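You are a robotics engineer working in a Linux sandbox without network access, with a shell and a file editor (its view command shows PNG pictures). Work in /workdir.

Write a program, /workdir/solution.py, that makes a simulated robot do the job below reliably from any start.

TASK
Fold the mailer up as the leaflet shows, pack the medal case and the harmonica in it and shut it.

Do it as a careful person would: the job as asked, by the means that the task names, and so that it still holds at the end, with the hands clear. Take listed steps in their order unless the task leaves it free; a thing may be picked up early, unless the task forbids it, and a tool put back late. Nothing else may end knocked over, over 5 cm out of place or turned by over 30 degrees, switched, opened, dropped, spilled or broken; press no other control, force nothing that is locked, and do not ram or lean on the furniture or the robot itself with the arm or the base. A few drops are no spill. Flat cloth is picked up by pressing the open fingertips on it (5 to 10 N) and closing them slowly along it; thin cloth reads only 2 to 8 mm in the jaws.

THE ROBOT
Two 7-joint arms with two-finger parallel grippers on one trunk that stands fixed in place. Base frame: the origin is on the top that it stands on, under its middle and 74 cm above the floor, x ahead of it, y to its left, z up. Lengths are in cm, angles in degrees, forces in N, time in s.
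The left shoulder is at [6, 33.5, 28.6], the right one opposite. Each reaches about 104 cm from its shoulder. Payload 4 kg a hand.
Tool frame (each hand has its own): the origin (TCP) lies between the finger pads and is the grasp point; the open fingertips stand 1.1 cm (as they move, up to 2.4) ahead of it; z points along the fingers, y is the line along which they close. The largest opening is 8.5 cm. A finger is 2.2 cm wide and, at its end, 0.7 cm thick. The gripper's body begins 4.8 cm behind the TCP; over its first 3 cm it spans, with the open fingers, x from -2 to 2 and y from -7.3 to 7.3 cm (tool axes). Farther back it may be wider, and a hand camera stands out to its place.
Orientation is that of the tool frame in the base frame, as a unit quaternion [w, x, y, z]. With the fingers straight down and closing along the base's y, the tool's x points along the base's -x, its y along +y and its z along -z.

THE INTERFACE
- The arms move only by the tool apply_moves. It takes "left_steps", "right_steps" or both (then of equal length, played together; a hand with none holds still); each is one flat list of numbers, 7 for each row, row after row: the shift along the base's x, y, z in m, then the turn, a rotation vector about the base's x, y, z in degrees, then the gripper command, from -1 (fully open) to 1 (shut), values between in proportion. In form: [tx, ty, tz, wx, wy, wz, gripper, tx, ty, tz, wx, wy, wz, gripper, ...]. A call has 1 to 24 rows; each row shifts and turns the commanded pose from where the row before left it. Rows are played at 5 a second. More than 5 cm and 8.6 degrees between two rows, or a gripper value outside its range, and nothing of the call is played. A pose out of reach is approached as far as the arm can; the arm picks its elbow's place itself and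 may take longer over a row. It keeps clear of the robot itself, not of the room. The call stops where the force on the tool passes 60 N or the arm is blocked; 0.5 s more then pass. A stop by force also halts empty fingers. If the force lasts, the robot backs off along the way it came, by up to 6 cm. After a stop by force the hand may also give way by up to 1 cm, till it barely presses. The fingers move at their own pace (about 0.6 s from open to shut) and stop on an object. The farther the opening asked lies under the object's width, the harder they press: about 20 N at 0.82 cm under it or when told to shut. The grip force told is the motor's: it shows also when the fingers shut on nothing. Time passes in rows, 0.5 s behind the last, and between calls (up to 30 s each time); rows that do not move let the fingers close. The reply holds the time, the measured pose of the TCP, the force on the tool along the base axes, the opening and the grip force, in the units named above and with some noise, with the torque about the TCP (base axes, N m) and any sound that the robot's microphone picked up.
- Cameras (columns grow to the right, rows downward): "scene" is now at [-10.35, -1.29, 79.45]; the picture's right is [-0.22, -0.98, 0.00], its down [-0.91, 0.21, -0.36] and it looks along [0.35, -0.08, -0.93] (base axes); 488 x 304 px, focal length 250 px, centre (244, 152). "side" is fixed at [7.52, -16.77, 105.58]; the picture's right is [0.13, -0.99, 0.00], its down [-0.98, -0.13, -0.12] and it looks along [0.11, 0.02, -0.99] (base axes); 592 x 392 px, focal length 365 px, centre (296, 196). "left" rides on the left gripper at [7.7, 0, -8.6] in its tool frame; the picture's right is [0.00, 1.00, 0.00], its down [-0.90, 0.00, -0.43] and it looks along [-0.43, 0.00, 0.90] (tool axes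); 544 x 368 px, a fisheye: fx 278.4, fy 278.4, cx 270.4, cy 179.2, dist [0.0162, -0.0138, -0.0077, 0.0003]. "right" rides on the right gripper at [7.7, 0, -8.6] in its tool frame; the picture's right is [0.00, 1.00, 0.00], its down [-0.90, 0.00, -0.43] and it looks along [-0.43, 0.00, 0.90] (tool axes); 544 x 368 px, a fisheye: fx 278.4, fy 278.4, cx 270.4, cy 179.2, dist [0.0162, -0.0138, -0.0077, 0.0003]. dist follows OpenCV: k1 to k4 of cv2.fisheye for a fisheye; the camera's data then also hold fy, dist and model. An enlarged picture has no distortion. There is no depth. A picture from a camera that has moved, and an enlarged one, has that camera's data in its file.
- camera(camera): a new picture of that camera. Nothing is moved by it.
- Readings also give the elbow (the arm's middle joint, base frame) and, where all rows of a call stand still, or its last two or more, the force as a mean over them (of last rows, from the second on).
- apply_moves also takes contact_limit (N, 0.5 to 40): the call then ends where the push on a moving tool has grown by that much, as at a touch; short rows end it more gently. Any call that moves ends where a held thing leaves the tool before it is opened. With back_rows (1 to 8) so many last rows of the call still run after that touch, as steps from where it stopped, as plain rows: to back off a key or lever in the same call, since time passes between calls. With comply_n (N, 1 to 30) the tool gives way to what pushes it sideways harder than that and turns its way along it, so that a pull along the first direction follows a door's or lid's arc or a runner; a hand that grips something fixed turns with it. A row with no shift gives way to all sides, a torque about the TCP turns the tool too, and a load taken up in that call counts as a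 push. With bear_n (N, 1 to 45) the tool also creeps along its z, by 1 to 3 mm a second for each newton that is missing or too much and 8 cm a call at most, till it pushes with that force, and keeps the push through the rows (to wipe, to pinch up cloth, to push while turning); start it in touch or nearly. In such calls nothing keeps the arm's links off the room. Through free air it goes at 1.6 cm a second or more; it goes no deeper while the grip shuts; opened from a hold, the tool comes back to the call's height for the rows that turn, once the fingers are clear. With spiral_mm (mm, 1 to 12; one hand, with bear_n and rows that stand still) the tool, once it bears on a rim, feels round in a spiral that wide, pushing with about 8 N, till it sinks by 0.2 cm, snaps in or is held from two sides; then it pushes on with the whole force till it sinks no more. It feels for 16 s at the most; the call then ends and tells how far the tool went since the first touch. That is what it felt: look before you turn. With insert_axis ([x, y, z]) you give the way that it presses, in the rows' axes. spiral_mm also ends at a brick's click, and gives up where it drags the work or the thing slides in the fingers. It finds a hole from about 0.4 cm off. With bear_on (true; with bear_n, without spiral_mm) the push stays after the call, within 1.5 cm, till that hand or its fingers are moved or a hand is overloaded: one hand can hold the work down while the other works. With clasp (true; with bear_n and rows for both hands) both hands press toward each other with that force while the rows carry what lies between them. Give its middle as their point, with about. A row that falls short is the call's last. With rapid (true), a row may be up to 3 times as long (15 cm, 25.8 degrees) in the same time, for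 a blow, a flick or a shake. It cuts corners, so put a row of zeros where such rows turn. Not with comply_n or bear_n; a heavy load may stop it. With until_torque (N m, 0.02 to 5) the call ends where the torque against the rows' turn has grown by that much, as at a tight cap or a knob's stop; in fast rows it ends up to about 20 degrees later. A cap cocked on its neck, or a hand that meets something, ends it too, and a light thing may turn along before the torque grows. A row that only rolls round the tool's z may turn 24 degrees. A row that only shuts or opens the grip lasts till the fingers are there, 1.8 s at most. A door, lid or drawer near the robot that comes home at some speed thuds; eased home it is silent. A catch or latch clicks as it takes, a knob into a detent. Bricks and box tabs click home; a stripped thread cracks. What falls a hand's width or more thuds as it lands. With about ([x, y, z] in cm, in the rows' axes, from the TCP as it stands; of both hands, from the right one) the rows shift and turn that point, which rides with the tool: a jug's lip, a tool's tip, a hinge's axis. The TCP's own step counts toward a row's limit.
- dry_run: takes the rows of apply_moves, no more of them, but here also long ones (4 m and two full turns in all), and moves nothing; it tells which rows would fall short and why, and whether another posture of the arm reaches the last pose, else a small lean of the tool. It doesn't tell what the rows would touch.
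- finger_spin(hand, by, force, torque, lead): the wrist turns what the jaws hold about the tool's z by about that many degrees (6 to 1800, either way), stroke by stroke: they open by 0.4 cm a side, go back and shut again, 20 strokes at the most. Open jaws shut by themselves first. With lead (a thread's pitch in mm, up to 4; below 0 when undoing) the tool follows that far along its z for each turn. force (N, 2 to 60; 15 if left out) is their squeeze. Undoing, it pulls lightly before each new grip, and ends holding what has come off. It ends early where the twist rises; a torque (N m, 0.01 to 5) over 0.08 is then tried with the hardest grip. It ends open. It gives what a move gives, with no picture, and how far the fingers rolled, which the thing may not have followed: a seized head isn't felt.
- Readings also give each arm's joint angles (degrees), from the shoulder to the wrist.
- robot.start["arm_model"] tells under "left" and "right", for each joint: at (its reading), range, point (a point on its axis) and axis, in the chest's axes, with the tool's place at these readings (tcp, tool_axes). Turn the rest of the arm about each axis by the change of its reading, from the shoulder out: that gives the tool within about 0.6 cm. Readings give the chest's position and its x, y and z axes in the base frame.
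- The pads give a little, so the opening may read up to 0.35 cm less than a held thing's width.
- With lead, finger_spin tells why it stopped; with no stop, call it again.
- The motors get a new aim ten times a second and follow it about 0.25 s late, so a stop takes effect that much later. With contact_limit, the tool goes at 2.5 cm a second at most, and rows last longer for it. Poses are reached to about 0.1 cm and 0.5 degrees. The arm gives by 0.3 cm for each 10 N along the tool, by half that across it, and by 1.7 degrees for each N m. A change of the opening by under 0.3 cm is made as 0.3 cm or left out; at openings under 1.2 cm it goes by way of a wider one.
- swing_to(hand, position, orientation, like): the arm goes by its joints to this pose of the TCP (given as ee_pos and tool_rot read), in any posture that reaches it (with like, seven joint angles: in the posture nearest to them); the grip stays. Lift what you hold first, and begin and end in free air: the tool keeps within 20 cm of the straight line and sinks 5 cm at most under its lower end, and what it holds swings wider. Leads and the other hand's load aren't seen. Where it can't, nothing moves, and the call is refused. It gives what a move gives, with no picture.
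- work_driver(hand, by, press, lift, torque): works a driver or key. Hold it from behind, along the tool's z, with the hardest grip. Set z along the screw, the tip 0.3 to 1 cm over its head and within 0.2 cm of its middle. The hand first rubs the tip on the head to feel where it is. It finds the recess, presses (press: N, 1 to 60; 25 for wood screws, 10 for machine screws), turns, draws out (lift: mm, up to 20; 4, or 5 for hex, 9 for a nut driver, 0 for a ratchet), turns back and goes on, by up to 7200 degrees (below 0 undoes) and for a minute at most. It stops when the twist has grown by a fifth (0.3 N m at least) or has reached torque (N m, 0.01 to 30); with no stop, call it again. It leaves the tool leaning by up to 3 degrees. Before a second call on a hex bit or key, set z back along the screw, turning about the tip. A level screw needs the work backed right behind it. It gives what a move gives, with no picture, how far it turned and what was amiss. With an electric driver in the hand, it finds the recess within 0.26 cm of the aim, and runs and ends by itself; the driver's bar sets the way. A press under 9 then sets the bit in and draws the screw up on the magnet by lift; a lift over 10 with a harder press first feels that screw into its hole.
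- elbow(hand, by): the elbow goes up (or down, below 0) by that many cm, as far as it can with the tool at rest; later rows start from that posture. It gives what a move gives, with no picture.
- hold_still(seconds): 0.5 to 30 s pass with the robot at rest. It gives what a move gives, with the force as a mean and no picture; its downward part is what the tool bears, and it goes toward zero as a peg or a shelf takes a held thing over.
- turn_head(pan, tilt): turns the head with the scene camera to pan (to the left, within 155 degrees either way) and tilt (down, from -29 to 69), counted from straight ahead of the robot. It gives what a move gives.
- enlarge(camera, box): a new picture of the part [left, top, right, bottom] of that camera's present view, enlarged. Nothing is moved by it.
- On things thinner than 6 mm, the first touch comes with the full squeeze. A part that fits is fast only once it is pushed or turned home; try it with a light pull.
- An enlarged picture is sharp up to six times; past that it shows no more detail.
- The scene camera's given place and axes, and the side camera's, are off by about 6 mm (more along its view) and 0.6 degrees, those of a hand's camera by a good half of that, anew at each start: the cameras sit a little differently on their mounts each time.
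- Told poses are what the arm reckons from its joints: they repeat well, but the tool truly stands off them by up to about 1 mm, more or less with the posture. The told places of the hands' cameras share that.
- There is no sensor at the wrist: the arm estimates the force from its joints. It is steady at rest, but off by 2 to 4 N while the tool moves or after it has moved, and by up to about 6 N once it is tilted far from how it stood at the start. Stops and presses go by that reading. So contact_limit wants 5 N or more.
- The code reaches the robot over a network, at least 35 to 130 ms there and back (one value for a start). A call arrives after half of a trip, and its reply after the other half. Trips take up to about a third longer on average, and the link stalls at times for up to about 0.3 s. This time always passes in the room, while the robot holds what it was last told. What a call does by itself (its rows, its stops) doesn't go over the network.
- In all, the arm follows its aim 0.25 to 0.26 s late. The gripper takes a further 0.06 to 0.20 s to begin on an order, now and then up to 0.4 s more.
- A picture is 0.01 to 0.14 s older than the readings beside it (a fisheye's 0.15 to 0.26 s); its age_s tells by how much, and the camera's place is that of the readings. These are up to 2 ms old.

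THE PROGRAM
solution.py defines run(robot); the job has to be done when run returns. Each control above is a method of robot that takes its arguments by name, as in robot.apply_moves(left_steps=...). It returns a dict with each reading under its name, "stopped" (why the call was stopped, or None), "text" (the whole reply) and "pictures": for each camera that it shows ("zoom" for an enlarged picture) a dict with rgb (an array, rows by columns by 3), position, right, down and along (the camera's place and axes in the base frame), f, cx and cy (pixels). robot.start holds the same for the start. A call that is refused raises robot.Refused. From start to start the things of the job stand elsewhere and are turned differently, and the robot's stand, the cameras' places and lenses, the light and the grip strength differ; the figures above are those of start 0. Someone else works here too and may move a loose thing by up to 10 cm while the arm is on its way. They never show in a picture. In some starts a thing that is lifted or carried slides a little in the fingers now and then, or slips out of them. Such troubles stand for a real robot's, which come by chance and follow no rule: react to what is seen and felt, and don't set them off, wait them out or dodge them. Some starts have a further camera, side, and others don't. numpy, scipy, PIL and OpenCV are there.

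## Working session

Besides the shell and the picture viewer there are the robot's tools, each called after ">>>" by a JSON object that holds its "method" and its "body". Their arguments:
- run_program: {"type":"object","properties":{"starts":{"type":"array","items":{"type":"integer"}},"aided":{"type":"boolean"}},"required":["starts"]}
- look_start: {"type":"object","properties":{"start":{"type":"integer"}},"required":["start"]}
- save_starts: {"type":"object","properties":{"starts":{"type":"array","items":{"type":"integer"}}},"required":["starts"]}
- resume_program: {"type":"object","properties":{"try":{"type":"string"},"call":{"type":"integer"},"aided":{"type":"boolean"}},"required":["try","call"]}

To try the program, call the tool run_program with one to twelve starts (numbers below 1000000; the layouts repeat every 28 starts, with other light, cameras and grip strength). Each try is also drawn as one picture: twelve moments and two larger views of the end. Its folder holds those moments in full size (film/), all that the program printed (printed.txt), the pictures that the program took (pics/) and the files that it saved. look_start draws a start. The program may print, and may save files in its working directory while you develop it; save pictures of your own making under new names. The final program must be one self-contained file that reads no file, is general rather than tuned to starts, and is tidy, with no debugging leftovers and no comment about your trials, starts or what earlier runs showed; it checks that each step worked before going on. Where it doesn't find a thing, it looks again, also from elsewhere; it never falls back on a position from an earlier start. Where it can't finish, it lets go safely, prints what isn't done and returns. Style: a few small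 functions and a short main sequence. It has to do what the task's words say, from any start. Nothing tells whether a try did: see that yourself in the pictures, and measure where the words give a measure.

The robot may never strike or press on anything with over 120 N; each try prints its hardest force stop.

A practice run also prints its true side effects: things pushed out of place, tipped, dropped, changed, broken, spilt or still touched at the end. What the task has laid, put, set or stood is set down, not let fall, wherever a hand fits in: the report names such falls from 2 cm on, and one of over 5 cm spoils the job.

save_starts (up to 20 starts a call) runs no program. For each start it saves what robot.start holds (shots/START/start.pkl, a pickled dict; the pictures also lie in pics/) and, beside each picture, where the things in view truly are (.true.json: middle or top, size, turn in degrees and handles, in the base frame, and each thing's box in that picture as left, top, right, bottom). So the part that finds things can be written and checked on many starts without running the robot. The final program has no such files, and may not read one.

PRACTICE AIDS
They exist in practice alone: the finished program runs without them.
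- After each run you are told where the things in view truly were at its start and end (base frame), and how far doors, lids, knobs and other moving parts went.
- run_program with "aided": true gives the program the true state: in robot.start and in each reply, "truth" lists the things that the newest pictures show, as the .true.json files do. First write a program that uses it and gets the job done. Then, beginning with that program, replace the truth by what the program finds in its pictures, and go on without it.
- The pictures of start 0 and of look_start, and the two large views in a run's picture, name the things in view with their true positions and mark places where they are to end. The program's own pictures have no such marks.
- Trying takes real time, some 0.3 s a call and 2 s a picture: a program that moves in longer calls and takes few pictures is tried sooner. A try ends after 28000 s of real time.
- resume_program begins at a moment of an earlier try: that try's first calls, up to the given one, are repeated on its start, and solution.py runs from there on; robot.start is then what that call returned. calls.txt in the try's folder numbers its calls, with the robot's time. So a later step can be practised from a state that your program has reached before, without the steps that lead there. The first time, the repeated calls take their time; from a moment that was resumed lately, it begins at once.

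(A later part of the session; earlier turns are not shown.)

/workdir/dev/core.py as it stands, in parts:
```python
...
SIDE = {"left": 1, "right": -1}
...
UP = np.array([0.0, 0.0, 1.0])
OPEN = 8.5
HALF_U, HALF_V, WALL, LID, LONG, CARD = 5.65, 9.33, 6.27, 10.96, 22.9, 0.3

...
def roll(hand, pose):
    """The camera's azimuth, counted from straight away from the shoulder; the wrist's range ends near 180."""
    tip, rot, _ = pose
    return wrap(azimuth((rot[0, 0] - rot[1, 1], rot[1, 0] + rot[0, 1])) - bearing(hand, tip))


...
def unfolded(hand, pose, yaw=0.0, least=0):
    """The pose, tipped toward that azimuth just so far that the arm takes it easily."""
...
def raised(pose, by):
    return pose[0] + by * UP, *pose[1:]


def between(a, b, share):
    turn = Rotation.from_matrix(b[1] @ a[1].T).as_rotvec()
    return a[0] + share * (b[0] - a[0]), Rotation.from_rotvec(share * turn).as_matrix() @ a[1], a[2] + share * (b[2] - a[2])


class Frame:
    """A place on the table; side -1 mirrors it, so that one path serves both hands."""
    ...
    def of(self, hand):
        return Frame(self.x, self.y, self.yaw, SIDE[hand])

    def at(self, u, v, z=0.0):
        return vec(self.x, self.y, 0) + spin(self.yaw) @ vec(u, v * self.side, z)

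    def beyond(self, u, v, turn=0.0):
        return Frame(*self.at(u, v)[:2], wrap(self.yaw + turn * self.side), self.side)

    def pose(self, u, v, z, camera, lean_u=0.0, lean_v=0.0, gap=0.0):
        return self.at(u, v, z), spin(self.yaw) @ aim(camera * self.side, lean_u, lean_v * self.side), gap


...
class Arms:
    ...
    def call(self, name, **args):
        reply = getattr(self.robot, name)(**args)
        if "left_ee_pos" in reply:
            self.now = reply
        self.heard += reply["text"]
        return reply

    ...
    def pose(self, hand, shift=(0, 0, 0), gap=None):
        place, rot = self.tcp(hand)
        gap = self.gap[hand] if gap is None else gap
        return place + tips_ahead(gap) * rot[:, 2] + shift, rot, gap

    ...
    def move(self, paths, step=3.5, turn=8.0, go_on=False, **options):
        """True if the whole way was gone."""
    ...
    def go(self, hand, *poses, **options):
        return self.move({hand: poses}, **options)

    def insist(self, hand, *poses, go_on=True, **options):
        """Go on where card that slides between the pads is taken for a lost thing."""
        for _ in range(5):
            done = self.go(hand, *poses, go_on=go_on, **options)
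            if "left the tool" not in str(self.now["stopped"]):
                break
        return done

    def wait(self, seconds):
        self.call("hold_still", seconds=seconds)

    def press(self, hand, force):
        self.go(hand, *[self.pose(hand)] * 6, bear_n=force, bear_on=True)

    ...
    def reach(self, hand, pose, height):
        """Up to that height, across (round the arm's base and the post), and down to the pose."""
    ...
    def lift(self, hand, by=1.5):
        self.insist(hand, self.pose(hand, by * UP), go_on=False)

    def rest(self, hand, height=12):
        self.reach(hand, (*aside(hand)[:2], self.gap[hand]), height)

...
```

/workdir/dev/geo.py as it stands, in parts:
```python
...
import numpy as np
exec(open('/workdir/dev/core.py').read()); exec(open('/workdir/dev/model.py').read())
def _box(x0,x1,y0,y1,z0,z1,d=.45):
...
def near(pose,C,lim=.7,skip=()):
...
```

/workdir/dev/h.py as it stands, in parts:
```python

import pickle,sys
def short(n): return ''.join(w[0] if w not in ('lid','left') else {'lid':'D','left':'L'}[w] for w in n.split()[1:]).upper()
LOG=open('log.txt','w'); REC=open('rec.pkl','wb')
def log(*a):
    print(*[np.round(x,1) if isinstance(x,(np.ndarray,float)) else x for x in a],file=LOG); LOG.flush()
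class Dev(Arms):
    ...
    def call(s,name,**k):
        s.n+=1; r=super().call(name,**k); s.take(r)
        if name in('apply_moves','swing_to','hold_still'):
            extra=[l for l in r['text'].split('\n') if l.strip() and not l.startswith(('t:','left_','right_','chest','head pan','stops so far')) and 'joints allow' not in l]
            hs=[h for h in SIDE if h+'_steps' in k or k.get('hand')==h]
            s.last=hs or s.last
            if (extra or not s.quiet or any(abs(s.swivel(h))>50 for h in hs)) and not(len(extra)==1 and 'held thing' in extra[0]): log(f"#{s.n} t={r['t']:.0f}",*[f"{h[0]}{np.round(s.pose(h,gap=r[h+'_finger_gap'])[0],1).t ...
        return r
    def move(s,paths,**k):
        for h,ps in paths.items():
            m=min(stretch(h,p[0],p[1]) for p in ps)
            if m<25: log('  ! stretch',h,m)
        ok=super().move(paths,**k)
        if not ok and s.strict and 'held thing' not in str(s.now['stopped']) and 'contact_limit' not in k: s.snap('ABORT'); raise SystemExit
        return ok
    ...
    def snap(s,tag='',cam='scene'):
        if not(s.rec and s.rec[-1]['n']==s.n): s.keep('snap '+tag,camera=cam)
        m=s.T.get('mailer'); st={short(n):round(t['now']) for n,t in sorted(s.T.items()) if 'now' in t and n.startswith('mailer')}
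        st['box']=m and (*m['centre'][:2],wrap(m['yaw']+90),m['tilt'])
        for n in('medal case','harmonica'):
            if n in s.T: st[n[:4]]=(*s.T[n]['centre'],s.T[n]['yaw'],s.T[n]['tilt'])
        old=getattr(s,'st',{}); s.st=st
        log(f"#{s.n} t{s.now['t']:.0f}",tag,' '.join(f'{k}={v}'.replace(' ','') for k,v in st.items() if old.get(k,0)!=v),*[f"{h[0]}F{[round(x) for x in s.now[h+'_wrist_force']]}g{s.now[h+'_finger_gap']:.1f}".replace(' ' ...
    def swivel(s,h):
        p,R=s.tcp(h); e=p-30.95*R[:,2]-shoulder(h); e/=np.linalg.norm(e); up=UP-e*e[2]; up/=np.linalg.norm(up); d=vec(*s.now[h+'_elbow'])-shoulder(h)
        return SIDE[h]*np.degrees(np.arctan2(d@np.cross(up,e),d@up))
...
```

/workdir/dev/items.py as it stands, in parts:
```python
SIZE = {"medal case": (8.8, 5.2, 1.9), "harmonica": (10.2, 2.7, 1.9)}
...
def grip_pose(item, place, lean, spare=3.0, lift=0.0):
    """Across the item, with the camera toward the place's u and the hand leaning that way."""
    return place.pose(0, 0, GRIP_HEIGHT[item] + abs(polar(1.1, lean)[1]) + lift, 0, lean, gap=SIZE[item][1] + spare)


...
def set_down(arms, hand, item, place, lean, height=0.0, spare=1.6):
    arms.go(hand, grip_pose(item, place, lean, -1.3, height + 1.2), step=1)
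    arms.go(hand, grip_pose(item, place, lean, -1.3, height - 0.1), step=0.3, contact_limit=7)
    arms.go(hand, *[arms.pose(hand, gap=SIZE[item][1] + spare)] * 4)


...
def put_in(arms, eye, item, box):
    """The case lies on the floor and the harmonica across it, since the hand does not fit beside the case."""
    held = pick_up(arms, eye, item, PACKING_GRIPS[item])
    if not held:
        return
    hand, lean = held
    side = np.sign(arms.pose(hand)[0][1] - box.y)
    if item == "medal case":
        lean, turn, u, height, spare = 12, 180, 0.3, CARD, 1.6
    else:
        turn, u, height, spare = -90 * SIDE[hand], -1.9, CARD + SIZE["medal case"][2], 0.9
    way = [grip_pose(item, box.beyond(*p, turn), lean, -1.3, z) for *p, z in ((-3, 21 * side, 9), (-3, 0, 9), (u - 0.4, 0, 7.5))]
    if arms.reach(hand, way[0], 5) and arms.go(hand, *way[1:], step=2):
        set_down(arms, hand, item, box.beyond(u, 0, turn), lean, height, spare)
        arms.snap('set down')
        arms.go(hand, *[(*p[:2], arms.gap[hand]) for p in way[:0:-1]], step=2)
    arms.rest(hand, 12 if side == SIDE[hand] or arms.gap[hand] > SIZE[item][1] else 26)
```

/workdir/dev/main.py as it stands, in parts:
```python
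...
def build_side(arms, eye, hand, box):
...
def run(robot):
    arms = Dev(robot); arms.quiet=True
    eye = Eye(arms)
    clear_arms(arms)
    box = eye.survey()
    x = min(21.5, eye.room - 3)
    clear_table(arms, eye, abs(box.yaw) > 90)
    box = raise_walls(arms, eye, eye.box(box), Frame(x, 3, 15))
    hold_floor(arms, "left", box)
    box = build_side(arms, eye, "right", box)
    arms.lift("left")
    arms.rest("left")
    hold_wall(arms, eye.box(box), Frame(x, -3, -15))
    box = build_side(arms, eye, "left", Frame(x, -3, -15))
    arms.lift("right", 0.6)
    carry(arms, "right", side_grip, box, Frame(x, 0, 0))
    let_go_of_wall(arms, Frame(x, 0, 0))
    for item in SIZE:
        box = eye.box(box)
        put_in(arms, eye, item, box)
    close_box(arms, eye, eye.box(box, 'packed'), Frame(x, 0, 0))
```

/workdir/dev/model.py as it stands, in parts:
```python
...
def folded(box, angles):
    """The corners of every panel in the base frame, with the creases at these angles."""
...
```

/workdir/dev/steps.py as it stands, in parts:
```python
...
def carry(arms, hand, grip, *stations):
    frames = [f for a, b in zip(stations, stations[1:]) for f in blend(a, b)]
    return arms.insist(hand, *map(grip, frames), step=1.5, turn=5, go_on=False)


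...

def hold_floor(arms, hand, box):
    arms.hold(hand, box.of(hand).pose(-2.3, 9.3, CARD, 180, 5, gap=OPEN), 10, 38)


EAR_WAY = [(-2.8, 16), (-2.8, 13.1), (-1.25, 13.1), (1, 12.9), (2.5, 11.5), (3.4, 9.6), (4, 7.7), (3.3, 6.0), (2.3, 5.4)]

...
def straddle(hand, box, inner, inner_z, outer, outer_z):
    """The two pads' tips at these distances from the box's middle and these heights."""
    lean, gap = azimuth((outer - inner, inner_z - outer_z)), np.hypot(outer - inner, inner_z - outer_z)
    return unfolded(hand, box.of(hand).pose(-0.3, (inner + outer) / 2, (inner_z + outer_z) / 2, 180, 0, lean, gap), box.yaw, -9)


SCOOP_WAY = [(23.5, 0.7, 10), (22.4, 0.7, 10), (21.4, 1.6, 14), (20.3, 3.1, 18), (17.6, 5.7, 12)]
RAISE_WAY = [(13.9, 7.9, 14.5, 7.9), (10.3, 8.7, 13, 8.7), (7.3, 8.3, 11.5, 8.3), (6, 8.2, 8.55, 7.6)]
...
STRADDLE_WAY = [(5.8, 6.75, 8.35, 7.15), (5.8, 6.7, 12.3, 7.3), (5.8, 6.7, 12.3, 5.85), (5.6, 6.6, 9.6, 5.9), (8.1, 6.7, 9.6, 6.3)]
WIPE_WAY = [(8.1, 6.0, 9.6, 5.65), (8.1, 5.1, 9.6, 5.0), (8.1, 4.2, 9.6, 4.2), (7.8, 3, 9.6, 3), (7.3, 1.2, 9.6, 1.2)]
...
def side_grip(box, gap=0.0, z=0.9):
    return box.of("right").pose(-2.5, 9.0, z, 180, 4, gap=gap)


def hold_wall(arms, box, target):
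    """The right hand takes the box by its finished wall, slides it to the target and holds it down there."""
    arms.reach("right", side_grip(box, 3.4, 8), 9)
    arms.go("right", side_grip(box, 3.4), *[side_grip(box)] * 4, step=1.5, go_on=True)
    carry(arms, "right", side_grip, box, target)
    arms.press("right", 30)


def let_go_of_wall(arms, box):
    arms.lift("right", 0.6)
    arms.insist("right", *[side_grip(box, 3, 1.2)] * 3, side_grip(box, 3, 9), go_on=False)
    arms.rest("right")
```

```bash
cd /workdir; python - <<'E'
s=open('dev/steps.py').read()
a=s.index('def hold_floor'); b=s.index('EAR_WAY =')
s=s[:a]+'''def by_the_front(box, pose):
    """Two poses on the way down to this one that keep the hand off the upright lid."""
    above = raised(pose, 9 - pose[0][2])
    return (above[0] + box.at(-3, 0) - box.at(0, 0), *pose[1:]), above


def enter(arms, hand, box, pose):
    front, above = by_the_front(box, pose)
    return arms.reach(hand, front, OVER_LID) and arms.go(hand, above, pose, step=2.5, go_on=True)


def leave(arms, hand, box):
    arms.insist(hand, *by_the_front(box, arms.pose(hand))[::-1], step=2.5, go_on=False)
    arms.rest(hand, OVER_LID)


def hold_floor(arms, box):
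    enter(arms, "left", box, box.pose(-2.3, 9.3, CARD + 0.5, 180, 5, gap=OPEN))
    arms.press("left", 38)


'''+s[b:]
a=s.index('def hold_wall')
s=s[:a]+'''def hold_wall(arms, box, target):
    """The right hand takes the box by its finished wall, slides it to the target and holds it down there."""
    enter(arms, "right", box, side_grip(box, 3.4))
    arms.go("right", *[side_grip(box)] * 4, go_on=True)
    carry(arms, "right", side_grip, box, target)
    arms.press("right", 30)


def let_go_of_wall(arms, box):
    arms.lift("right", 0.6)
    arms.insist("right", *[side_grip(box, 3, 1.2)] * 3, go_on=False)
    leave(arms, "right", box)
'''
open('dev/steps.py','w').write(s)
s=open('dev/core.py').read()
s=s.replace("OPEN = 8.5\n","OPEN, OVER_LID = 8.5, 26\n")
open('dev/core.py','w').write(s)
s=open('dev/main.py').read()
s=s.replace('''    hold_floor(arms, "left", box)
    box = build_side(arms, eye, "right", box)
    arms.lift("left")
    arms.rest("left")
''','''    hold_floor(arms, box)
    box = build_side(arms, eye, "right", box)
    leave(arms, "left", box)
''')
open('dev/main.py','w').write(s)
s=open('dev/items.py').read()
a=s.index('    side = np.sign(arms.pose(hand)')
s=s[:a]+'''    if item == "medal case":
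        lean, turn, u, height, spare = 12, 180, 0.3, CARD, 1.6
    else:
        turn, u, height, spare = -90 * SIDE[hand], -1.9, CARD + SIZE["medal case"][2], 0.9
    if enter(arms, hand, box, grip_pose(item, box.beyond(u, 0, turn), lean, -1.3, 7)):
        set_down(arms, hand, item, box.beyond(u, 0, turn), lean, height, spare)
        arms.snap('set down')
    leave(arms, hand, box)
'''
open('dev/items.py','w').write(s)
s=open('dev/h.py').read()
s=s.replace("        ok=super().move(paths,**k)\n","        pickle.dump((s.n,paths,{h:s.pose(h) for h in SIDE},getattr(s,'st',{}),k,[f.name for f in traceback.extract_stack()[-7:-1]]),PATHS); PATHS.flush()\n        ok=super().move(paths,**k)\n")
s=s.replace("import pickle,sys","import pickle,sys,traceback\nPATHS=open('paths.pkl','wb')")
s=s.replace("sw{s.swivel(h):.0f}\"","sw{s.swivel(h):.0f} e{','.join(str(round(x)) for x in r[h+'_elbow'])}\"")
open('dev/h.py','w').write(s)
open('dev/chk','w').write('''#!/usr/bin/env python
import sys,glob,pickle
exec(open('/workdir/dev/geo.py').read())
def stream(p):
    f=open(p,'rb')
    while 1:
        try: yield pickle.load(f)
        except EOFError: return
AB={'FW':'front','BW':'back','D':'lid','TF':'tuck'}
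for s,n in(('L','left'),('R','right')):
    for a,b in(('FE','front ear'),('BE','back ear'),('OW','outer'),('WT','top'),('IW','inner'),('DW','wing')): AB[s+a]=n+' '+b
d=sorted(glob.glob('/workdir/runs/*'+(sys.argv[1] if len(sys.argv)>1 else '')+'*'))[-1]
for n,paths,now,st,k,stack in stream(d+'/paths.pkl'):
    if not st.get('box') or not({'glide','enter','leave'}&set(stack)): continue
    C=folded(Frame(*st['box'][:3]),{AB[a]:v for a,v in st.items() if a in AB})
    for h,ps in paths.items():
        worst={}; last=now[h]
        for p in ps:
            m=int(np.linalg.norm(p[0]-last[0])/3)+1
            for i in range(m):
                for t in near(between(last,p,(i+1)/m),C,1.2,skip=('floor','left outer','right outer','left top','right top','left inner','right inner') if p[0][2]<1.2 else ()):
                    a,b=t.rsplit(' ',1); worst[a]=min(worst.get(a,9),float(b))
            last=p
        if worst: print(n+1,h[0],'>'.join(x for x in stack if x not in('run','go','move','insist','<module>'))[-44:],worst)
''')
E
chmod +x dev/chk; dev/mk items steps lid eye0 main; grep -n "" runs/065_start19/calls.txt | sed -n 112,118p | cut -c1-120
```

```text
112:112 207.7 s apply_moves
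113:113 210.1 s apply_moves
114:114 210.9 s elbow
115:115 213.6 s apply_moves
116:116 213.7 s enlarge
117:117 214.4 s apply_moves
118:118 217.8 s apply_moves
```

>>> {"method": "run_program", "body": {"starts": [19], "aided": true}}

```text
start 19: the program ran to its end; ended at 591 s after 317 calls; force stops 0; side effects: none; picture: runs/066_start19/film.png
truly, at the start (base frame, cm): mailer middle [20.2, -0.4, 0.2], turned 63.0 degrees; medal case middle [16.4, -39.7, 1.0], turned -122.0 degrees; mailer inside top [19.9, -0.2, 0.3], turned 63.0 degrees; harmonica middle [28.0, 41.8, 1.0], turned 156.0 degrees; mailer right front ear middle [33.2, 5.8, 0.2], turned to -0.0 degrees (shut 90.0, open 0.0); mailer right inner wall middle [29.1, 16.8, 0.2], turned to 0.0 degrees (shut 90.0, open 0.0); mailer right wall top middle [27.5, 13.8, 0.2], turned to 0.0 degrees (shut 90.0, open 0.0); mailer right outer wall middle [25.9, 10.7, 0.2], turned to -0.0 degrees (shut 90.0, open 0.0); mailer front wall middle [28.0, -4.4, 0.2], turned to 0.0 degrees (shut 90.0, open 0.0); mailer right back ear middle [17.8, 13.8, 0.2], turned to 0.0 degrees (shut 90.0, open 0.0); fan vane middle [-1.5, -78.7, 3.0], turned -90.0 degrees; fan vane middle [-1.5, -66.3, 3.0], turned 90.0 degrees; mailer back wall middle [12.4, 3.6, 0.2], turned to -0.0 degrees (shut 90.0, open 0.0); mailer right lid wing middle [9.5, 16.9, 0.2], turned to 0.0 degrees (shut 90.0, open 0.0)
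truly, at the end (base frame, cm): mailer middle [20.9, 6.1, 0.2], turned -88.0 degrees; medal case middle [23.7, -38.4, 1.0], turned 61.0 degrees; mailer inside top [21.3, 6.1, 0.3], turned -88.0 degrees; harmonica middle [28.0, 41.8, 1.0], turned 156.0 degrees; fan vane middle [-1.5, -66.3, 3.0], turned 90.0 degrees; fan vane middle [-1.5, -78.7, 3.0], turned -90.0 degrees; fan vane middle [-8.5, -66.3, 3.0], turned 90.0 degrees; vane holder middle [-8.5, -72.5, 1.3], turned 90.0 degrees; fan vane middle [-8.5, -78.7, 3.0], turned -90.0 degrees; mailer right inner wall middle [21.3, -8.0, 7.6], turned to 51.9 degrees (shut 90.0, open 0.0); fan vane middle [-15.5, -66.3, 3.0], turned 90.0 degrees; mailer right lid wing middle [28.7, -3.8, 12.0], turned to -32.8 degrees (shut 90.0, open 0.0); fan vane middle [-15.5, -78.7, 3.0], turned -90.0 degrees; mailer right outer wall middle [21.2, -5.7, 2.1], turned to 38.3 degrees (shut 90.0, open 0.0); mailer right front ear middle [16.7, -3.4, 3.9], turned to 81.4 degrees (shut 90.0, open 0.0); mailer right back ear middle [24.7, -2.7, 3.5], turned to 90.9 degrees (shut 90.0, open 0.0)
truly, parts that move: mailer right front ear turns from 90 (shut) to 0 (open) degrees: -0 at the start, -4.4 to 153.9 on the way, 81.4 at the end; mailer right inner wall turns from 90 (shut) to 0 (open) degrees: 0 at the start, 0 to 113.1 on the way, 51.9 at the end; mailer right wall top turns from 90 (shut) to 0 (open) degrees: 0 at the start, -2.5 to 76 on the way, 39 at the end; mailer right outer wall turns from 90 (shut) to 0 (open) degrees: -0 at the start, -0.1 to 92.8 on the way, 38.3 at the end; mailer front wall turns from 90 (shut) to 0 (open) degrees: 0 at the start, 0 to 137.9 on the way, 67.7 at the end; mailer right back ear turns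 from 90 (shut) to 0 (open) degrees: 0 at the start, -16.5 to 155.6 on the way, 90.9 at the end; mailer back wall turns from 90 (shut) to 0 (open) degrees: -0 at the start, -0 to 143.6 on the way, 82.7 at the end; mailer right lid wing turns from 90 (shut) to 0 (open) degrees: 0 at the start, -59 to 0 on the way, -32.8 at the end
```

```bash
cd /workdir; dev/lg; dev/chk
```

```text
#9 t19 box box=(20.2,-0.4,153.0,0) meda=(16.4,-39.7,1.0,-122.0,0) harm=(28.0,41.8,1.0,156.0,0) rF[1,0,4]g0.0
#29 t=47 r[24.0, -38.2, 4.3] F[0, 1, 2] g5.2 j-116,66,-56,139,26,31,101 sw50 e-11,-67,46
#33 t=52 r[23.8, -38.4, 14.0] F[1, 0, 0] g6.8 j-126,55,-75,137,12,46,100 sw56 e-15,-60,53
#37 t58 parked meda=(23.7,-38.4,1.0,61.0,0) rF[0,3,0]g6.8
#44 t58 box  rF[0,3,0]g6.8
#50 t70 held  lF[1,4,39]g8.6
#56 t84 fw39 FW=33 box=(20.0,-0.4,152.0,0) rF[11,-11,4]g4.2
#58 t86 fw17 FW=11
#60 t91 pinched FW=89 box=(20.1,-0.4,152.0,0) rF[-3,4,2]g0.3
#74 t124 carried FW=45 box=(22.5,3.7,17.0,0)
#80 t134 held  rF[-3,2,36]g7.3
#86 t147 fw over FW=137 LFE=-2 RFE=-2 RIW=1 RWT=-1 box=(22.9,3.8,16.0,0) lF[-1,1,8]g4.1
#89 t160 fw FW=81 LFE=-1 RFE=-1
#94 t168 front 
#101 t186 bw over BW=140 LBE=-4 D=10 RBE=-5 TF=1 box=(22.7,3.7,16.0,0) lF[-1,4,20]g0.0
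#105 t202 bw BW=85 LBE=-5
#116 t218 walls 
#123 t232 before ear LWT=1 lF[2,2,36]g8.6
#127 t=242 r[35.4, -9.3, 3.0] F[0, 0, 2] g0.0 j-50,82,-56,134,45,1,164 sw61 e32,-65,35
#128 t=246 r[27.6, -0.5, 2.9] F[-1, -4, 1] g0.0 j-30,81,-57,132,55,3,142 sw61 e42,-54,36
#129 t246 ear155 BW=74 LBE=-4 RBE=156 rF[-1,-4,1]g0.0
#131 t=259 r[28.5, -2.9, 8.5] F[1, -2, 1] g0.0 j-39,79,-71,132,50,16,141 sw70 e38,-60,37
#132 t=261 r[26.6, -3.4, 6.2] F[-2, -1, 9] g0.0 j-38,80,-64,135,55,10,141 sw66 e38,-59,36
#133 t=264 r[30.7, -10.6, 8.5] F[-1, -1, 1] g0.0 j-54,86,-78,128,44,35,152 sw80 e30,-68,32
#134 t264 ear BW=85 D=9 RBE=92 RIW=0
#135 t=264 r[30.7, -10.5, 11.9] F[1, -1, 1] g0.0 j-54,83,-83,128,40,37,150 sw81 e29,-67,34
#139 t272 before ear 
#145 t286 ear155 FW=74 RFE=154 rF[3,0,2]g0.0
#150 t302 ear FW=82 RFE=91
#155 t310 ears 
#162 t326 p1 RIW=42 RWT=4 box=(22.6,3.9,16.0,0) rF[3,-17,14]g4.3
#165 t332 p3 RIW=49 ROW=6 RWT=13
#167 t334 p4 RIW=21 ROW=1 RWT=1
#173 t345 up FW=81 RIW=62 ROW=90 RWT=11 rF[0,0,3]g2.6
#175 t347 part RBE=128 RFE=108 RIW=41 ROW=93 RWT=52 rF[2,-4,11]g2.7
#177 t351 part RBE=92 RFE=91 RIW=67 ROW=87 RWT=47 rF[-1,0,4]g1.5
#183 t357 wiped FW=82 RBE=89 RFE=89 RIW=100 ROW=89 RWT=70
#195 t371 stroked RFE=86 RIW=68 ROW=55 RWT=41
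#197 t375 seated RFE=88 RIW=66 ROW=49 RWT=39
NO CLICK
#202 t383 side BW=84
#209 t395 box 
#218 t413 before ear BW=70 FW=67 D=8 RBE=91 RFE=85 RIW=89 RDW=-56 ROW=79 box=(21.7,-2.9,-15.0,80) rF[6,2,30]g0.3
#222 t=422 l[34.1, 10.3, 3.0] F[-4, -2, 3] g0.0 j-52,81,-54,136,40,-1,171 sw59 e31,66,36
#223 t=427 l[26.4, 1.5, 2.9] F[-2, 0, 2] g0.0 j-30,79,-54,135,55,-2,143 sw57 e41,54,37
#224 t427 ear155 RIW=90 ROW=80
#226 t=439 l[27.3, 4.0, 8.5] F[-3, 0, 3] g0.0 j-40,78,-69,135,51,13,140 sw68 e37,60,38
#227 t=442 l[25.7, 4.3, 5.9] F[-3, 0, 2] g0.0 j-38,78,-61,138,56,6,141 sw62 e38,59,38
#228 t=444 l[29.3, 11.7, 8.5] F[-3, -2, 2] g0.0 j-57,86,-77,131,45,34,152 sw79 e28,69,32
#229 t444 ear box=(21.7,-3.0,-15.0,80)
#230 t=444 l[29.3, 11.7, 12.0] F[-3, -1, 1] g0.0 j-57,82,-83,131,40,36,150 sw80 e28,69,35
#234 t453 before ear RDW=-57
#240 t467 ear155 BW=71 LOW=2 box=(21.4,-3.1,-14.0,81) lF[6,6,1]g0.0
#245 t483 ear LOW=1 RIW=89 box=(21.4,-3.0,-14.0,80)
#250 t492 ears 
#257 t506 p1 
#260 t513 p3 
#262 t514 p4 
#268 t524 up BW=72
#270 t526 part 
#272 t530 part FW=66 LWT=2 RIW=83 RDW=-59 ROW=81 box=(21.5,-3.6,-16.0,81)
#278 t536 wiped 
#290 t549 stroked LFE=0 LWT=1 box=(21.5,-3.5,-16.0,81)
#292 t553 seated 
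NO CLICK
#297 t561 side BW=73 box=(21.5,-3.5,-15.0,81)
#307 t578 box BW=83 FW=68 LOW=0 D=9 RFE=81 RIW=52 RDW=-33 ROW=38 box=(20.9,6.1,2.0,0)
#316 t=591 l[23.6, -37.3, 25.9] F[1, -1, 1] g8.2 j72,66,6,2,-15,103,-134 sw39 e18,-3,46 left hand OOR: row 10 (row 10: joint 4 at its end (1 is at the shoulder); short by 1.1 cm and 2.0 degrees)
#317 t591 ABORT LIW=1 LWT=0
54 r raise_walls>lift_front_wall>reach>glide {'finger/front': 0.1}
70 r _walls>let_go_of_front_wall>rest>reach>glide {'link/POST': -0.4}
71 r _walls>let_go_of_front_wall>rest>reach>glide {'link/POST': -0.0}
84 l raise_walls>crease_front_wall>reach>glide {'link/POST': -0.2, 'finger/front': -0.1}
121 l _run_code>hold_floor>enter {'block/lid': 0.8, 'block/tuck': 0.2, 'block/left wing': 0.8, 'base/tuck': 0.9}
168 r build_side>roll_side>reach>glide {'finger/right inner': 0.8}
171 r build_side>roll_side>reach>glide {'finger/right inner': 1.1}
203 l _run_code>leave {'block/tuck': 1.0}
204 l _run_code>leave {'block/tuck': 1.0}
213 r hold_wall>enter>reach>glide {'finger/right inner': 0.9}
214 r _run_code>hold_wall>enter {'finger/right inner': 0.9, 'block/tuck': 1.2, 'link/right front ear': 1.1}
222 l build_side>fold_ear>reach>glide {'finger/left back ear': 1.2}
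238 l build_side>fold_ear>reach>glide {'finger/left front ear': 1.1}
302 r let_go_of_wall>leave {'finger/right front ear': 0.8, 'finger/right back ear': 0.9, 'finger/right outer': 1.0, 'finger/right top': 1.0, 'finger/right inner': -0.1, 'link/right top': 0.8, 'link/right inner': 0.7}
```

```bash
cd /workdir; ls runs | tail -14; for r in 057 058 059; do echo == $r; cat runs/${r}_*/log.txt | cut -c1-170 | tail -42; done
```

```text
053_start19
054_start19
055_start19
056_start19
057_start19
058_start19
059_start19
060_start19
061_start19
062_start14
063_start19
064_start19
065_start19
066_start19
== 057
#2 SNAP 0 FW=85 LBE=-4 LFE=-4 LWT=1 RBE=93 RFE=96 RIW=64 RDW=-1 ROW=83 RWT=11 box=(21.3, 3.4, 0.2, 16.0, 0)
#5 SNAP (6, 7.8, 8.55, 7.15) RBE=96 RFE=97 RIW=63 ROW=91 RWT=13 rF[0, -3, 11] g2.6
#8 SNAP (5.9, 7.2, 8.45, 6.6) RBE=107 RFE=109 RIW=48 ROW=92 RWT=40 rF[2, -4, 12] g2.7
#11 SNAP (5.7, 6.6, 8.3, 6.25) D=8 RBE=108 RFE=111 RIW=42 RWT=69 rF[0, -3, 12] g2.7
#14 SNAP (5.6, 6.1, 8.25, 6.0) RBE=107 RFE=110 RIW=43 rF[1, -1, 8] g2.8
#17 SNAP (5.6, 6.6, 9.6, 5.9) RBE=93 RFE=98 RIW=48 ROW=88 RWT=52 rF[1, -2, 2] g4.1
#20 SNAP (8.1, 6.7, 9.6, 6.3) RIW=53 ROW=90 RWT=58 rF[-3, 0, 3] g1.4
#23 SNAP (8.1, 6.0, 9.6, 5.65) RFE=96 RIW=54 ROW=89 RWT=73 rF[0, 0, 8] g1.7
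#26 SNAP (8.1, 5.3, 9.6, 5.1) RBE=90 RFE=90 RIW=83 rF[0, 0, 5] g1.5
#27 t=270 r[23.5, -5.1, 4.6] F[2, 0, 3] g1.5 j61,25,-5,134,30,18,103 sw3 stopped in row 2 (right hand): the held thing left the tool; the commanded pose is now the measur
#30 SNAP (8.1, 9.6, 4.3) RBE=89 RFE=89 RIW=84 RWT=83 rF[4, 0, 5] g1.5
#33 SNAP (8.2, 9.55, 3.0) RIW=88 RWT=81 rF[0, 2, 13] g1.6
#36 SNAP (8.3, 9.5, 2.0) RIW=89 RWT=79 rF[1, -1, 29] g1.6
#37 t=277 r[23.5, -5.3, 1.3] F[0, 2, 2] g1.0 j66,31,3,135,34,10,98 sw-0 heard: click, click stopped in row 3 (right hand): the held thing left the tool; the commanded pos
#40 SNAP (8.5, 9.45, 1.0) FW=88 RBE=90 RFE=90 RIW=98 ROW=90 RWT=83 rF[0, 1, 5] g1.0
#43 SNAP (8.95, 9.05, 1)  rF[-1, 1, 8] g0.9
#46 SNAP (7.5, 10.5, 1) RWT=82 rF[0, 2, 1] g3.0
== 058
#2 SNAP 0 FW=88 LBE=-4 LFE=-4 LWT=1 RBE=90 RFE=90 RIW=98 RDW=-1 ROW=90 RWT=82 box=(21.3, 3.4, 0.2, 16.0, 0)
#5 SNAP grip  rF[0, 0, 0] g0.9
#6 t=285 l[16.5, 11.3, 0.5] F[1, 1, 2] g8.5 j48,34,-13,143,29,5,77 sw8 stopped in row 1 (left hand): the held thing left the tool; the commanded pose is now the measured 
#12 SNAP rest BW=87 LDW=1 RIW=99 TF=-1 box=(21.2, 3.3, 0.2, 16.0, 0) lF[1, 1, 1] g8.5
#15 SNAP moved box=(21.4, -3.0, 0.2, -15.0, 0) rF[2, 2, 3] g0.9
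#18 SNAP pressed  rF[2, -1, 32] g0.9
#24 SNAP ear155 BW=88 LBE=164 RIW=98 box=(21.4, -2.9, 0.2, -15.0, 0) lF[-2, 0, 2] g0.0
#28 SNAP ear LBE=97 RWT=83 lF[-4, 0, 4] g0.0
#31 SNAP dragged BW=91 LBE=98 RIW=97 lF[3, -1, 11] g0.0
#34 SNAP off LBE=96 lF[-2, -1, 3] g0.0
#40 SNAP ear155 LFE=165 RWT=84 lF[2, -1, 1] g0.0
#44 SNAP ear LFE=97 RIW=96 box=(21.4, -2.8, 0.2, -15.0, 0) lF[1, 2, 1] g0.0
#47 SNAP dragged FW=91 RWT=85 lF[-2, 1, 9] g0.0
#50 SNAP off LFE=96 lF[0, 0, 2] g0.0
#57 SNAP p1 LIW=40 LWT=14 RIW=95 box=(21.2, -3.1, 0.2, -15.0, 0) lF[0, 3, 2] g4.0
#60 SNAP p2 LIW=9 LWT=-2 lF[1, 0, 3] g4.0
#63 SNAP p3 LIW=48 LOW=6 LWT=13 lF[0, 2, 3] g4.0
#66 SNAP p4 LIW=21 LOW=1 LWT=1 lF[2, 0, 1] g4.0
#72 SNAP up LIW=60 LDW=0 LOW=90 LWT=11 RWT=86 box=(21.3, -3.0, 0.2, -15.0, 0) lF[1, 2, 3] g2.6
#75 SNAP part LBE=97 LIW=37 LOW=91 LWT=68 lF[0, 3, 12] g2.6
#76 t=388 l[23.4, 5.8, 6.7] F[-1, 1, 7] g1.6 j23,22,-31,140,25,7,119 sw13 stopped in row 17 (left hand): the held thing left the tool; the commanded pose is now the measu
#78 SNAP part LIW=47 LOW=85 LWT=54 lF[-1, 1, 7] g1.6
#81 SNAP (8.1, 6.0, 9.6, 5.65) LIW=53 LOW=86 LWT=76 lF[0, 1, 8] g1.6
#82 t=391 l[23.3, 5.6, 5.3] F[1, 1, 1] g1.4 j54,23,-9,137,34,13,101 sw5 stopped in row 2 (left hand): the held thing left the tool; the commanded pose is now the measured
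#85 SNAP (8.1, 5.1, 9.6, 5.0) LBE=90 LFE=90 LIW=81 LOW=89 LWT=81 lF[-2, -2, 1] g1.4
#88 SNAP (8.1, 4.2, 9.6, 4.2) LIW=82 LWT=84 lF[-1, -3, 10] g1.4
#91 SNAP (7.8, 3, 9.6, 3) LIW=84 LWT=83 lF[-2, -4, 5] g1.7
#94 SNAP (7.3, 1.2, 9.6, 1.2) LIW=86 LWT=82 box=(21.3, -2.9, 0.2, -15.0, 0) lF[-1, -1, 1] g2.4
#97 SNAP pinched LIW=108 LOW=90 LWT=70 lF[-1, -3, 5] g1.2
#100 SNAP pinched LIW=110 lF[1, -6, 2] g0.9
#103 SNAP open LWT=69 lF[3, 0, 1] g3.0
== 059
#2 SNAP 0 FW=91 LBE=90 LFE=90 LIW=110 LOW=90 LWT=69 RBE=90 RFE=90 RIW=95 ROW=90 RWT=86 box=(21.3, -2.9, 0.2, -15.0, 0)
#5 SNAP (8.2, 9.8, 2.8) 0  lF[0, 0, 0] g1.6
#8 SNAP (8.625, 9.375, 2.8) 8 LIW=111 lF[0, 0, 2] g0.9
#11 SNAP (8.625, 9.375, 1.8) 9 LIW=106 LWT=75 lF[0, 1, 12] g0.9
#14 SNAP (8.625, 9.375, 0.7) 8 LIW=102 LWT=78 lF[0, 1, 11] g0.9
#17 SNAP (7.5, 10.5, 1) 0  lF[1, 0, 2] g3.0
#20 SNAP (7.5, 10.5, 8) 0  lF[-1, 2, 0] g3.0
#23 SNAP (8.9, 8.9, 6.9) 29 box=(21.3, -2.8, 0.2, -15.0, 0) lF[1, 0, 2] g0.0
#24 t=418 l[23.4, 5.7, 6.8] F[2, 1, 9] g0.0 j54,22,-14,133,32,24,100 sw6 heard: click, click
#26 SNAP (8.9, 8.9, 6.4) 26 LIW=98 LWT=81 lF[2, 1, 9] g0.0
#29 SNAP (8.9, 8.9, 6.0) 26 LWT=83 box=(21.4, -2.8, 0.2, -15.0, 0) lF[0, 1, 18] g0.0
#32 SNAP (8.9, 8.9, 8) 29 LIW=97 LWT=82 lF[0, 0, 0] g0.0
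```

```bash
cd /workdir
cat > dev/x.py <<'E'

def run(robot):
    arms=Dev(robot); arms.quiet=True; arms.snap(); hand='right'
    box=Frame(22.6,3.9,16).beyond(0,-DV)
    scoop = [unfolded(hand, box.of(hand).pose(-0.3, v, z, 180, 0, lean), box.yaw, -9) for v, z, lean in SCOOP_WAY]
    arms.reach(hand, scoop[0], 5)
    arms.go(hand, *scoop[1:], *[straddle(hand, box, *p) for p in RAISE_WAY], step=1, go_on=True)
    arms.snap('up'); LOG.truncate(0); LOG.seek(0); log('DV',DV)
    last=None
    for p in WAY:
        if p=='wait': arms.wait(6); continue
        arms.insist(hand,straddle(hand,box,*p),step=0.5)
        if p!=last: arms.snap(str(p).replace(' ',''))
        last=p
    log(arms.heard.count('click'),'clicks')
    arms.call('turn_head',pan=0,tilt=-29)
E
cat > dev/xp.py <<'E'
DV=0.25
WAY=[(6.2, 7.6, 8.9, 7.3),(6.1,7.1,8.7,6.75),(5.7,6.7,8.3,6.35),(5.3,6.6,7.9,6.25),(5,6.6,7.6,6.25),*STRADDLE_WAY,*WIPE_WAY]
E
dev/mk items steps xp x
```

```text
(no output)
```

>>> {"method": "resume_program", "body": {"try": "066_start19", "call": 167, "aided": true}}

```text
start 19: the program ran to its end; ended at 369 s after 39 calls; force stops 0; side effects: kb box is still touched; kb box right inner is still touched; kb box left side is still touched; picture: runs/067_start19/film.png
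truly, at the start (base frame, cm): mailer middle [20.2, -0.4, 0.2], turned 63.0 degrees; medal case middle [16.4, -39.7, 1.0], turned -122.0 degrees; mailer inside top [19.9, -0.2, 0.3], turned 63.0 degrees; harmonica middle [28.0, 41.8, 1.0], turned 156.0 degrees; mailer right front ear middle [33.2, 5.8, 0.2], turned to -0.0 degrees (shut 90.0, open 0.0); mailer right inner wall middle [29.1, 16.8, 0.2], turned to 0.0 degrees (shut 90.0, open 0.0); mailer right wall top middle [27.5, 13.8, 0.2], turned to 0.0 degrees (shut 90.0, open 0.0); mailer right outer wall middle [25.9, 10.7, 0.2], turned to -0.0 degrees (shut 90.0, open 0.0); mailer front wall middle [28.0, -4.4, 0.2], turned to 0.0 degrees (shut 90.0, open 0.0); mailer right back ear middle [17.8, 13.8, 0.2], turned to 0.0 degrees (shut 90.0, open 0.0); fan vane middle [-1.5, -78.7, 3.0], turned -90.0 degrees; fan vane middle [-1.5, -66.3, 3.0], turned 90.0 degrees; mailer back wall middle [12.4, 3.6, 0.2], turned to -0.0 degrees (shut 90.0, open 0.0); mailer right lid wing middle [9.5, 16.9, 0.2], turned to 0.0 degrees (shut 90.0, open 0.0)
truly, at the end (base frame, cm): mailer middle [22.6, 3.9, 0.2], turned -74.0 degrees; medal case middle [23.7, -38.4, 1.0], turned 61.0 degrees; mailer inside top [23.0, 4.0, 0.3], turned -74.0 degrees; harmonica middle [28.0, 41.8, 1.0], turned 156.0 degrees; mailer right inner wall middle [24.9, -3.9, 3.6], turned to 97.9 degrees (shut 90.0, open 0.0); mailer right outer wall middle [25.2, -5.1, 3.3], turned to 89.2 degrees (shut 90.0, open 0.0); mailer right front ear middle [21.7, -5.7, 3.5], turned to 89.3 degrees (shut 90.0, open 0.0); mailer right wall top middle [25.1, -4.8, 6.6], turned to 71.2 degrees (shut 90.0, open 0.0); mailer right back ear middle [28.4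, -3.8, 3.4], turned to 89.4 degrees (shut 90.0, open 0.0); mailer left outer wall middle [19.2, 15.9, 0.1], turned to -0.1 degrees (shut 90.0, open 0.0); mailer left front ear middle [13.6, 13.3, 3.1], turned to -0.9 degrees (shut 90.0, open 0.0); mailer left wall top middle [18.2, 19.3, 0.1], turned to 0.8 degrees (shut 90.0, open 0.0); mailer left back ear middle [25.4, 16.6, 3.1], turned to -4.5 degrees (shut 90.0, open 0.0); mailer front wall middle [16.8, 2.2, 3.2], turned to 82.0 degrees (shut 90.0, open 0.0); mailer left inner wall middle [17.3, 22.6, 0.2], turned to 0.0 degrees (shut 90.0, open 0.0); mailer right lid wing middle [31.3, -4.6, 11.9], turned to 0.0 degrees (shut 90.0, open 0.0)
truly, parts that move: mailer right front ear turns from 90 (shut) to 0 (open) degrees: -0 at the start, -4.4 to 153.6 on the way, 89.3 at the end; mailer right inner wall turns from 90 (shut) to 0 (open) degrees: 0 at the start, 0 to 99.2 on the way, 97.9 at the end; mailer right wall top turns from 90 (shut) to 0 (open) degrees: 0 at the start, -2.8 to 75.5 on the way, 71.2 at the end; mailer right outer wall turns from 90 (shut) to 0 (open) degrees: -0 at the start, -0.1 to 93 on the way, 89.2 at the end; mailer front wall turns from 90 (shut) to 0 (open) degrees: 0 at the start, 0 to 137.9 on the way, 82 at the end; mailer right back ear turns from 90 (shut) to 0 (open) degrees: 0 at the start, -16.5 to 155.8 on the way, 89.4 at the end; mailer back wall turns from 90 (shut) to 0 (open) degrees: -0 at the start, -0 to 143.6 on the way, 84.7 at the end; mailer right lid wing turns from 90 (shut) to 0 (open) degrees: 0 at the start, 0 to 0 on the way, 0 at the end
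```

```bash
cd /workdir; dev/lg
```

```text
DV 0.2
#9 t348 (6.2,7.6,8.9,7.3) RIW=74 ROW=88 RWT=12 rF[0,1,4]g2.6
#11 t350 (6.1,7.1,8.7,6.75) RBE=99 RFE=95 RIW=70 ROW=91 RWT=14 rF[0,-2,12]g2.6
#13 t351 (5.7,6.7,8.3,6.35) RBE=126 RFE=108 RIW=49 ROW=93 RWT=39 rF[2,-5,14]g2.7
#15 t352 (5.3,6.6,7.9,6.25) D=9 RBE=130 RFE=110 RIW=39 RWT=63 rF[3,-4,15]g2.7
#17 t352 (5,6.6,7.6,6.25) RIW=32 RWT=68 rF[3,-5,18]g2.6
#19 t354 (5.8,6.75,8.35,7.15) RBE=92 RFE=91 RIW=49 ROW=87 RWT=51
#21 t355 (5.8,6.7,12.3,7.3) RIW=56 ROW=78 rF[2,2,3]g6.5
#23 t356 (5.8,6.7,12.3,5.85) ROW=77
#25 t358 (5.6,6.6,9.6,5.9) RFE=90 RIW=54 ROW=85 RWT=48
#27 t359 (8.1,6.7,9.6,6.3) RIW=59 ROW=86 RWT=52
#30 t361 (8.1,6.0,9.6,5.65) RFE=89 RIW=63 RWT=66 rF[-1,0,5]g1.6
#32 t363 (8.1,5.1,9.6,5.0) FW=82 RBE=90 RIW=84 ROW=89 RWT=76 rF[-1,3,6]g1.4
#34 t364 (8.1,4.2,9.6,4.2) RBE=89 RIW=95 RWT=75 rF[0,4,6]g1.4
#36 t365 (7.8,3,9.6,3) RIW=99 RWT=73 rF[1,3,3]g1.7
#38 t366 (7.3,1.2,9.6,1.2) RIW=98 RWT=71 rF[2,4,5]g2.3
0 clicks
```

```bash
cd /workdir; cat > dev/x.py <<'E'

def run(robot):
    arms=Dev(robot); arms.quiet=True; arms.snap(); hand='right'
    box=Frame(22.6,3.9,16).beyond(0,-DV)
    scoop = [unfolded(hand, box.of(hand).pose(-0.3, v, z, 180, 0, lean), box.yaw, -9) for v, z, lean in SCOOP_WAY]
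    arms.reach(hand, scoop[0], 5)
    arms.go(hand, *scoop[1:], step=1, go_on=True)
    arms.snap('up'); LOG.truncate(0); LOG.seek(0); log('DV',DV)
    last=None
    for p in WAY:
        if p=='wait': arms.wait(8); continue
        arms.insist(hand,straddle(hand,box,*p) if len(p)==4 else unfolded(hand, box.of(hand).pose(-0.3, p[0], p[1], 180, 0, p[2]), box.yaw, -9),step=0.5)
        if p!=last: arms.snap(str(p).replace(' ',''))
        last=p
    log(arms.heard.count('click'),'clicks')
E
cat > dev/xp.py <<'E'
DV=0.25
WAY=[(14.5,6.5,8),(10.6,6.6,0),(10,7.4,0),(9,7.35,0),(8.7,6.6,0),(8.4,5.9,0),'wait',(8.8,6.2,0),(9,8.5,0),(6.5,9,14.5,9),(6.5,9,14.5,4.5),(5.6,7.5,9.6,5.9),(7.9,7.2,9.6,6.3),(7.9,6,9.6,5.65),(7.9,5,9.6,5),(7.9,3,9.6,3),(7.9,1.2,9.6,1.2),(8.5,1.2,9.5,1.2)]
E
dev/mk items steps xp x
```

```text
(no output)
```

>>> {"method": "resume_program", "body": {"try": "066_start19", "call": 167, "aided": true}}

```text
start 19: the program ran to its end; ended at 378 s after 42 calls; force stops 0; side effects: kb box is still touched; kb box left side is still touched; picture: runs/068_start19/film.png
truly, at the start (base frame, cm): mailer middle [20.2, -0.4, 0.2], turned 63.0 degrees; medal case middle [16.4, -39.7, 1.0], turned -122.0 degrees; mailer inside top [19.9, -0.2, 0.3], turned 63.0 degrees; harmonica middle [28.0, 41.8, 1.0], turned 156.0 degrees; mailer right front ear middle [33.2, 5.8, 0.2], turned to -0.0 degrees (shut 90.0, open 0.0); mailer right inner wall middle [29.1, 16.8, 0.2], turned to 0.0 degrees (shut 90.0, open 0.0); mailer right wall top middle [27.5, 13.8, 0.2], turned to 0.0 degrees (shut 90.0, open 0.0); mailer right outer wall middle [25.9, 10.7, 0.2], turned to -0.0 degrees (shut 90.0, open 0.0); mailer front wall middle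 [28.0, -4.4, 0.2], turned to 0.0 degrees (shut 90.0, open 0.0); mailer right back ear middle [17.8, 13.8, 0.2], turned to 0.0 degrees (shut 90.0, open 0.0); fan vane middle [-1.5, -78.7, 3.0], turned -90.0 degrees; fan vane middle [-1.5, -66.3, 3.0], turned 90.0 degrees; mailer back wall middle [12.4, 3.6, 0.2], turned to -0.0 degrees (shut 90.0, open 0.0); mailer right lid wing middle [9.5, 16.9, 0.2], turned to 0.0 degrees (shut 90.0, open 0.0)
truly, at the end (base frame, cm): mailer middle [22.6, 3.9, 0.2], turned -74.0 degrees; medal case middle [23.7, -38.4, 1.0], turned 61.0 degrees; mailer inside top [23.0, 4.0, 0.3], turned -74.0 degrees; harmonica middle [28.0, 41.8, 1.0], turned 156.0 degrees; mailer right front ear middle [21.6, -5.7, 3.5], turned to 90.4 degrees (shut 90.0, open 0.0); mailer left outer wall middle [19.2, 15.9, 0.1], turned to -0.1 degrees (shut 90.0, open 0.0); mailer right back ear middle [28.4, -3.8, 3.4], turned to 90.3 degrees (shut 90.0, open 0.0); mailer right outer wall middle [26.0, -8.1, 0.7], turned to 10.4 degrees (shut 90.0, open 0.0); mailer left front ear middle [13.6, 13.3, 3.1], turned to -0.9 degrees (shut 90.0, open 0.0); mailer right wall top middle [27.0, -11.4, 1.4], turned to -0.1 degrees (shut 90.0, open 0.0); mailer left wall top middle [18.2, 19.3, 0.1], turned to 0.8 degrees (shut 90.0, open 0.0); mailer right inner wall middle [27.5, -13.0, 4.2], turned to 53.2 degrees (shut 90.0, open 0.0); mailer left back ear middle [25.3, 16.6, 3.1], turned to -4.5 degrees (shut 90.0, open 0.0); mailer front wall middle [16.7, 2.2, 3.2], turned to 81.4 degrees (shut 90.0, open 0.0); mailer left inner wall middle [17.3, 22.6, 0.2], turned to 0.0 degrees (shut 90.0, open 0.0); mailer right lid wing middle [31.2, -4.6, 12.0], turned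 to 0.0 degrees (shut 90.0, open 0.0)
truly, parts that move: mailer right front ear turns from 90 (shut) to 0 (open) degrees: -0 at the start, -0 to 90.6 on the way, 90.4 at the end; mailer right inner wall turns from 90 (shut) to 0 (open) degrees: 0 at the start, 0 to 107.7 on the way, 53.2 at the end; mailer right wall top turns from 90 (shut) to 0 (open) degrees: 0 at the start, -0.1 to 13.5 on the way, -0.1 at the end; mailer right outer wall turns from 90 (shut) to 0 (open) degrees: -0 at the start, -0 to 35.2 on the way, 10.4 at the end; mailer front wall turns from 90 (shut) to 0 (open) degrees: 0 at the start, 0 to 81.5 on the way, 81.4 at the end; mailer right back ear turns from 90 (shut) to 0 (open) degrees: 0 at the start, 0 to 92.1 on the way, 90.3 at the end; mailer back wall turns from 90 (shut) to 0 (open) degrees: -0 at the start, -0 to 84.7 on the way, 84.7 at the end; mailer right lid wing turns from 90 (shut) to 0 (open) degrees: 0 at the start, 0 to 0 on the way, 0 at the end
```

```bash
cd /workdir; dev/lg
```

```text
DV 0.2
#9 t347 (14.5,6.5,8) RIW=75 ROW=26
#11 t349 (10.6,6.6,0) RIW=108 ROW=35 RWT=11
#13 t350 (10,7.4,0) RIW=54 ROW=14 RWT=0
#15 t351 (9,7.35,0)  rF[1,0,3]g0.0
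#17 t352 (8.7,6.6,0) 
#19 t353 (8.4,5.9,0) 
#22 t363 (8.8,6.2,0) FW=81
#24 t364 (9,8.5,0) 
#26 t366 (6.5,9,14.5,9)  rF[-1,3,1]g8.0
#28 t368 (6.5,9,14.5,4.5) RIW=53 ROW=10
#30 t370 (5.6,7.5,9.6,5.9) 
#32 t371 (7.9,7.2,9.6,6.3)  rF[2,1,4]g2.0
#34 t372 (7.9,6,9.6,5.65) 
#36 t374 (7.9,5,9.6,5) 
#38 t375 (7.9,3,9.6,3) 
#40 t376 (7.9,1.2,9.6,1.2) 
#42 t378 (8.5,1.2,9.5,1.2) RBE=90 RFE=90
0 clicks
```

```bash
cd /workdir; sed -i 's/WAY=\[(14.5,6.5,8),(10.6,6.6,0),(10,7.4,0),(9,7.35,0)/WAY=[(14.2,7.9,0),(10.5,8.5,0),(9,7.4,0)/' dev/xp.py; dev/mk items steps xp x
```

```text
(no output)
```

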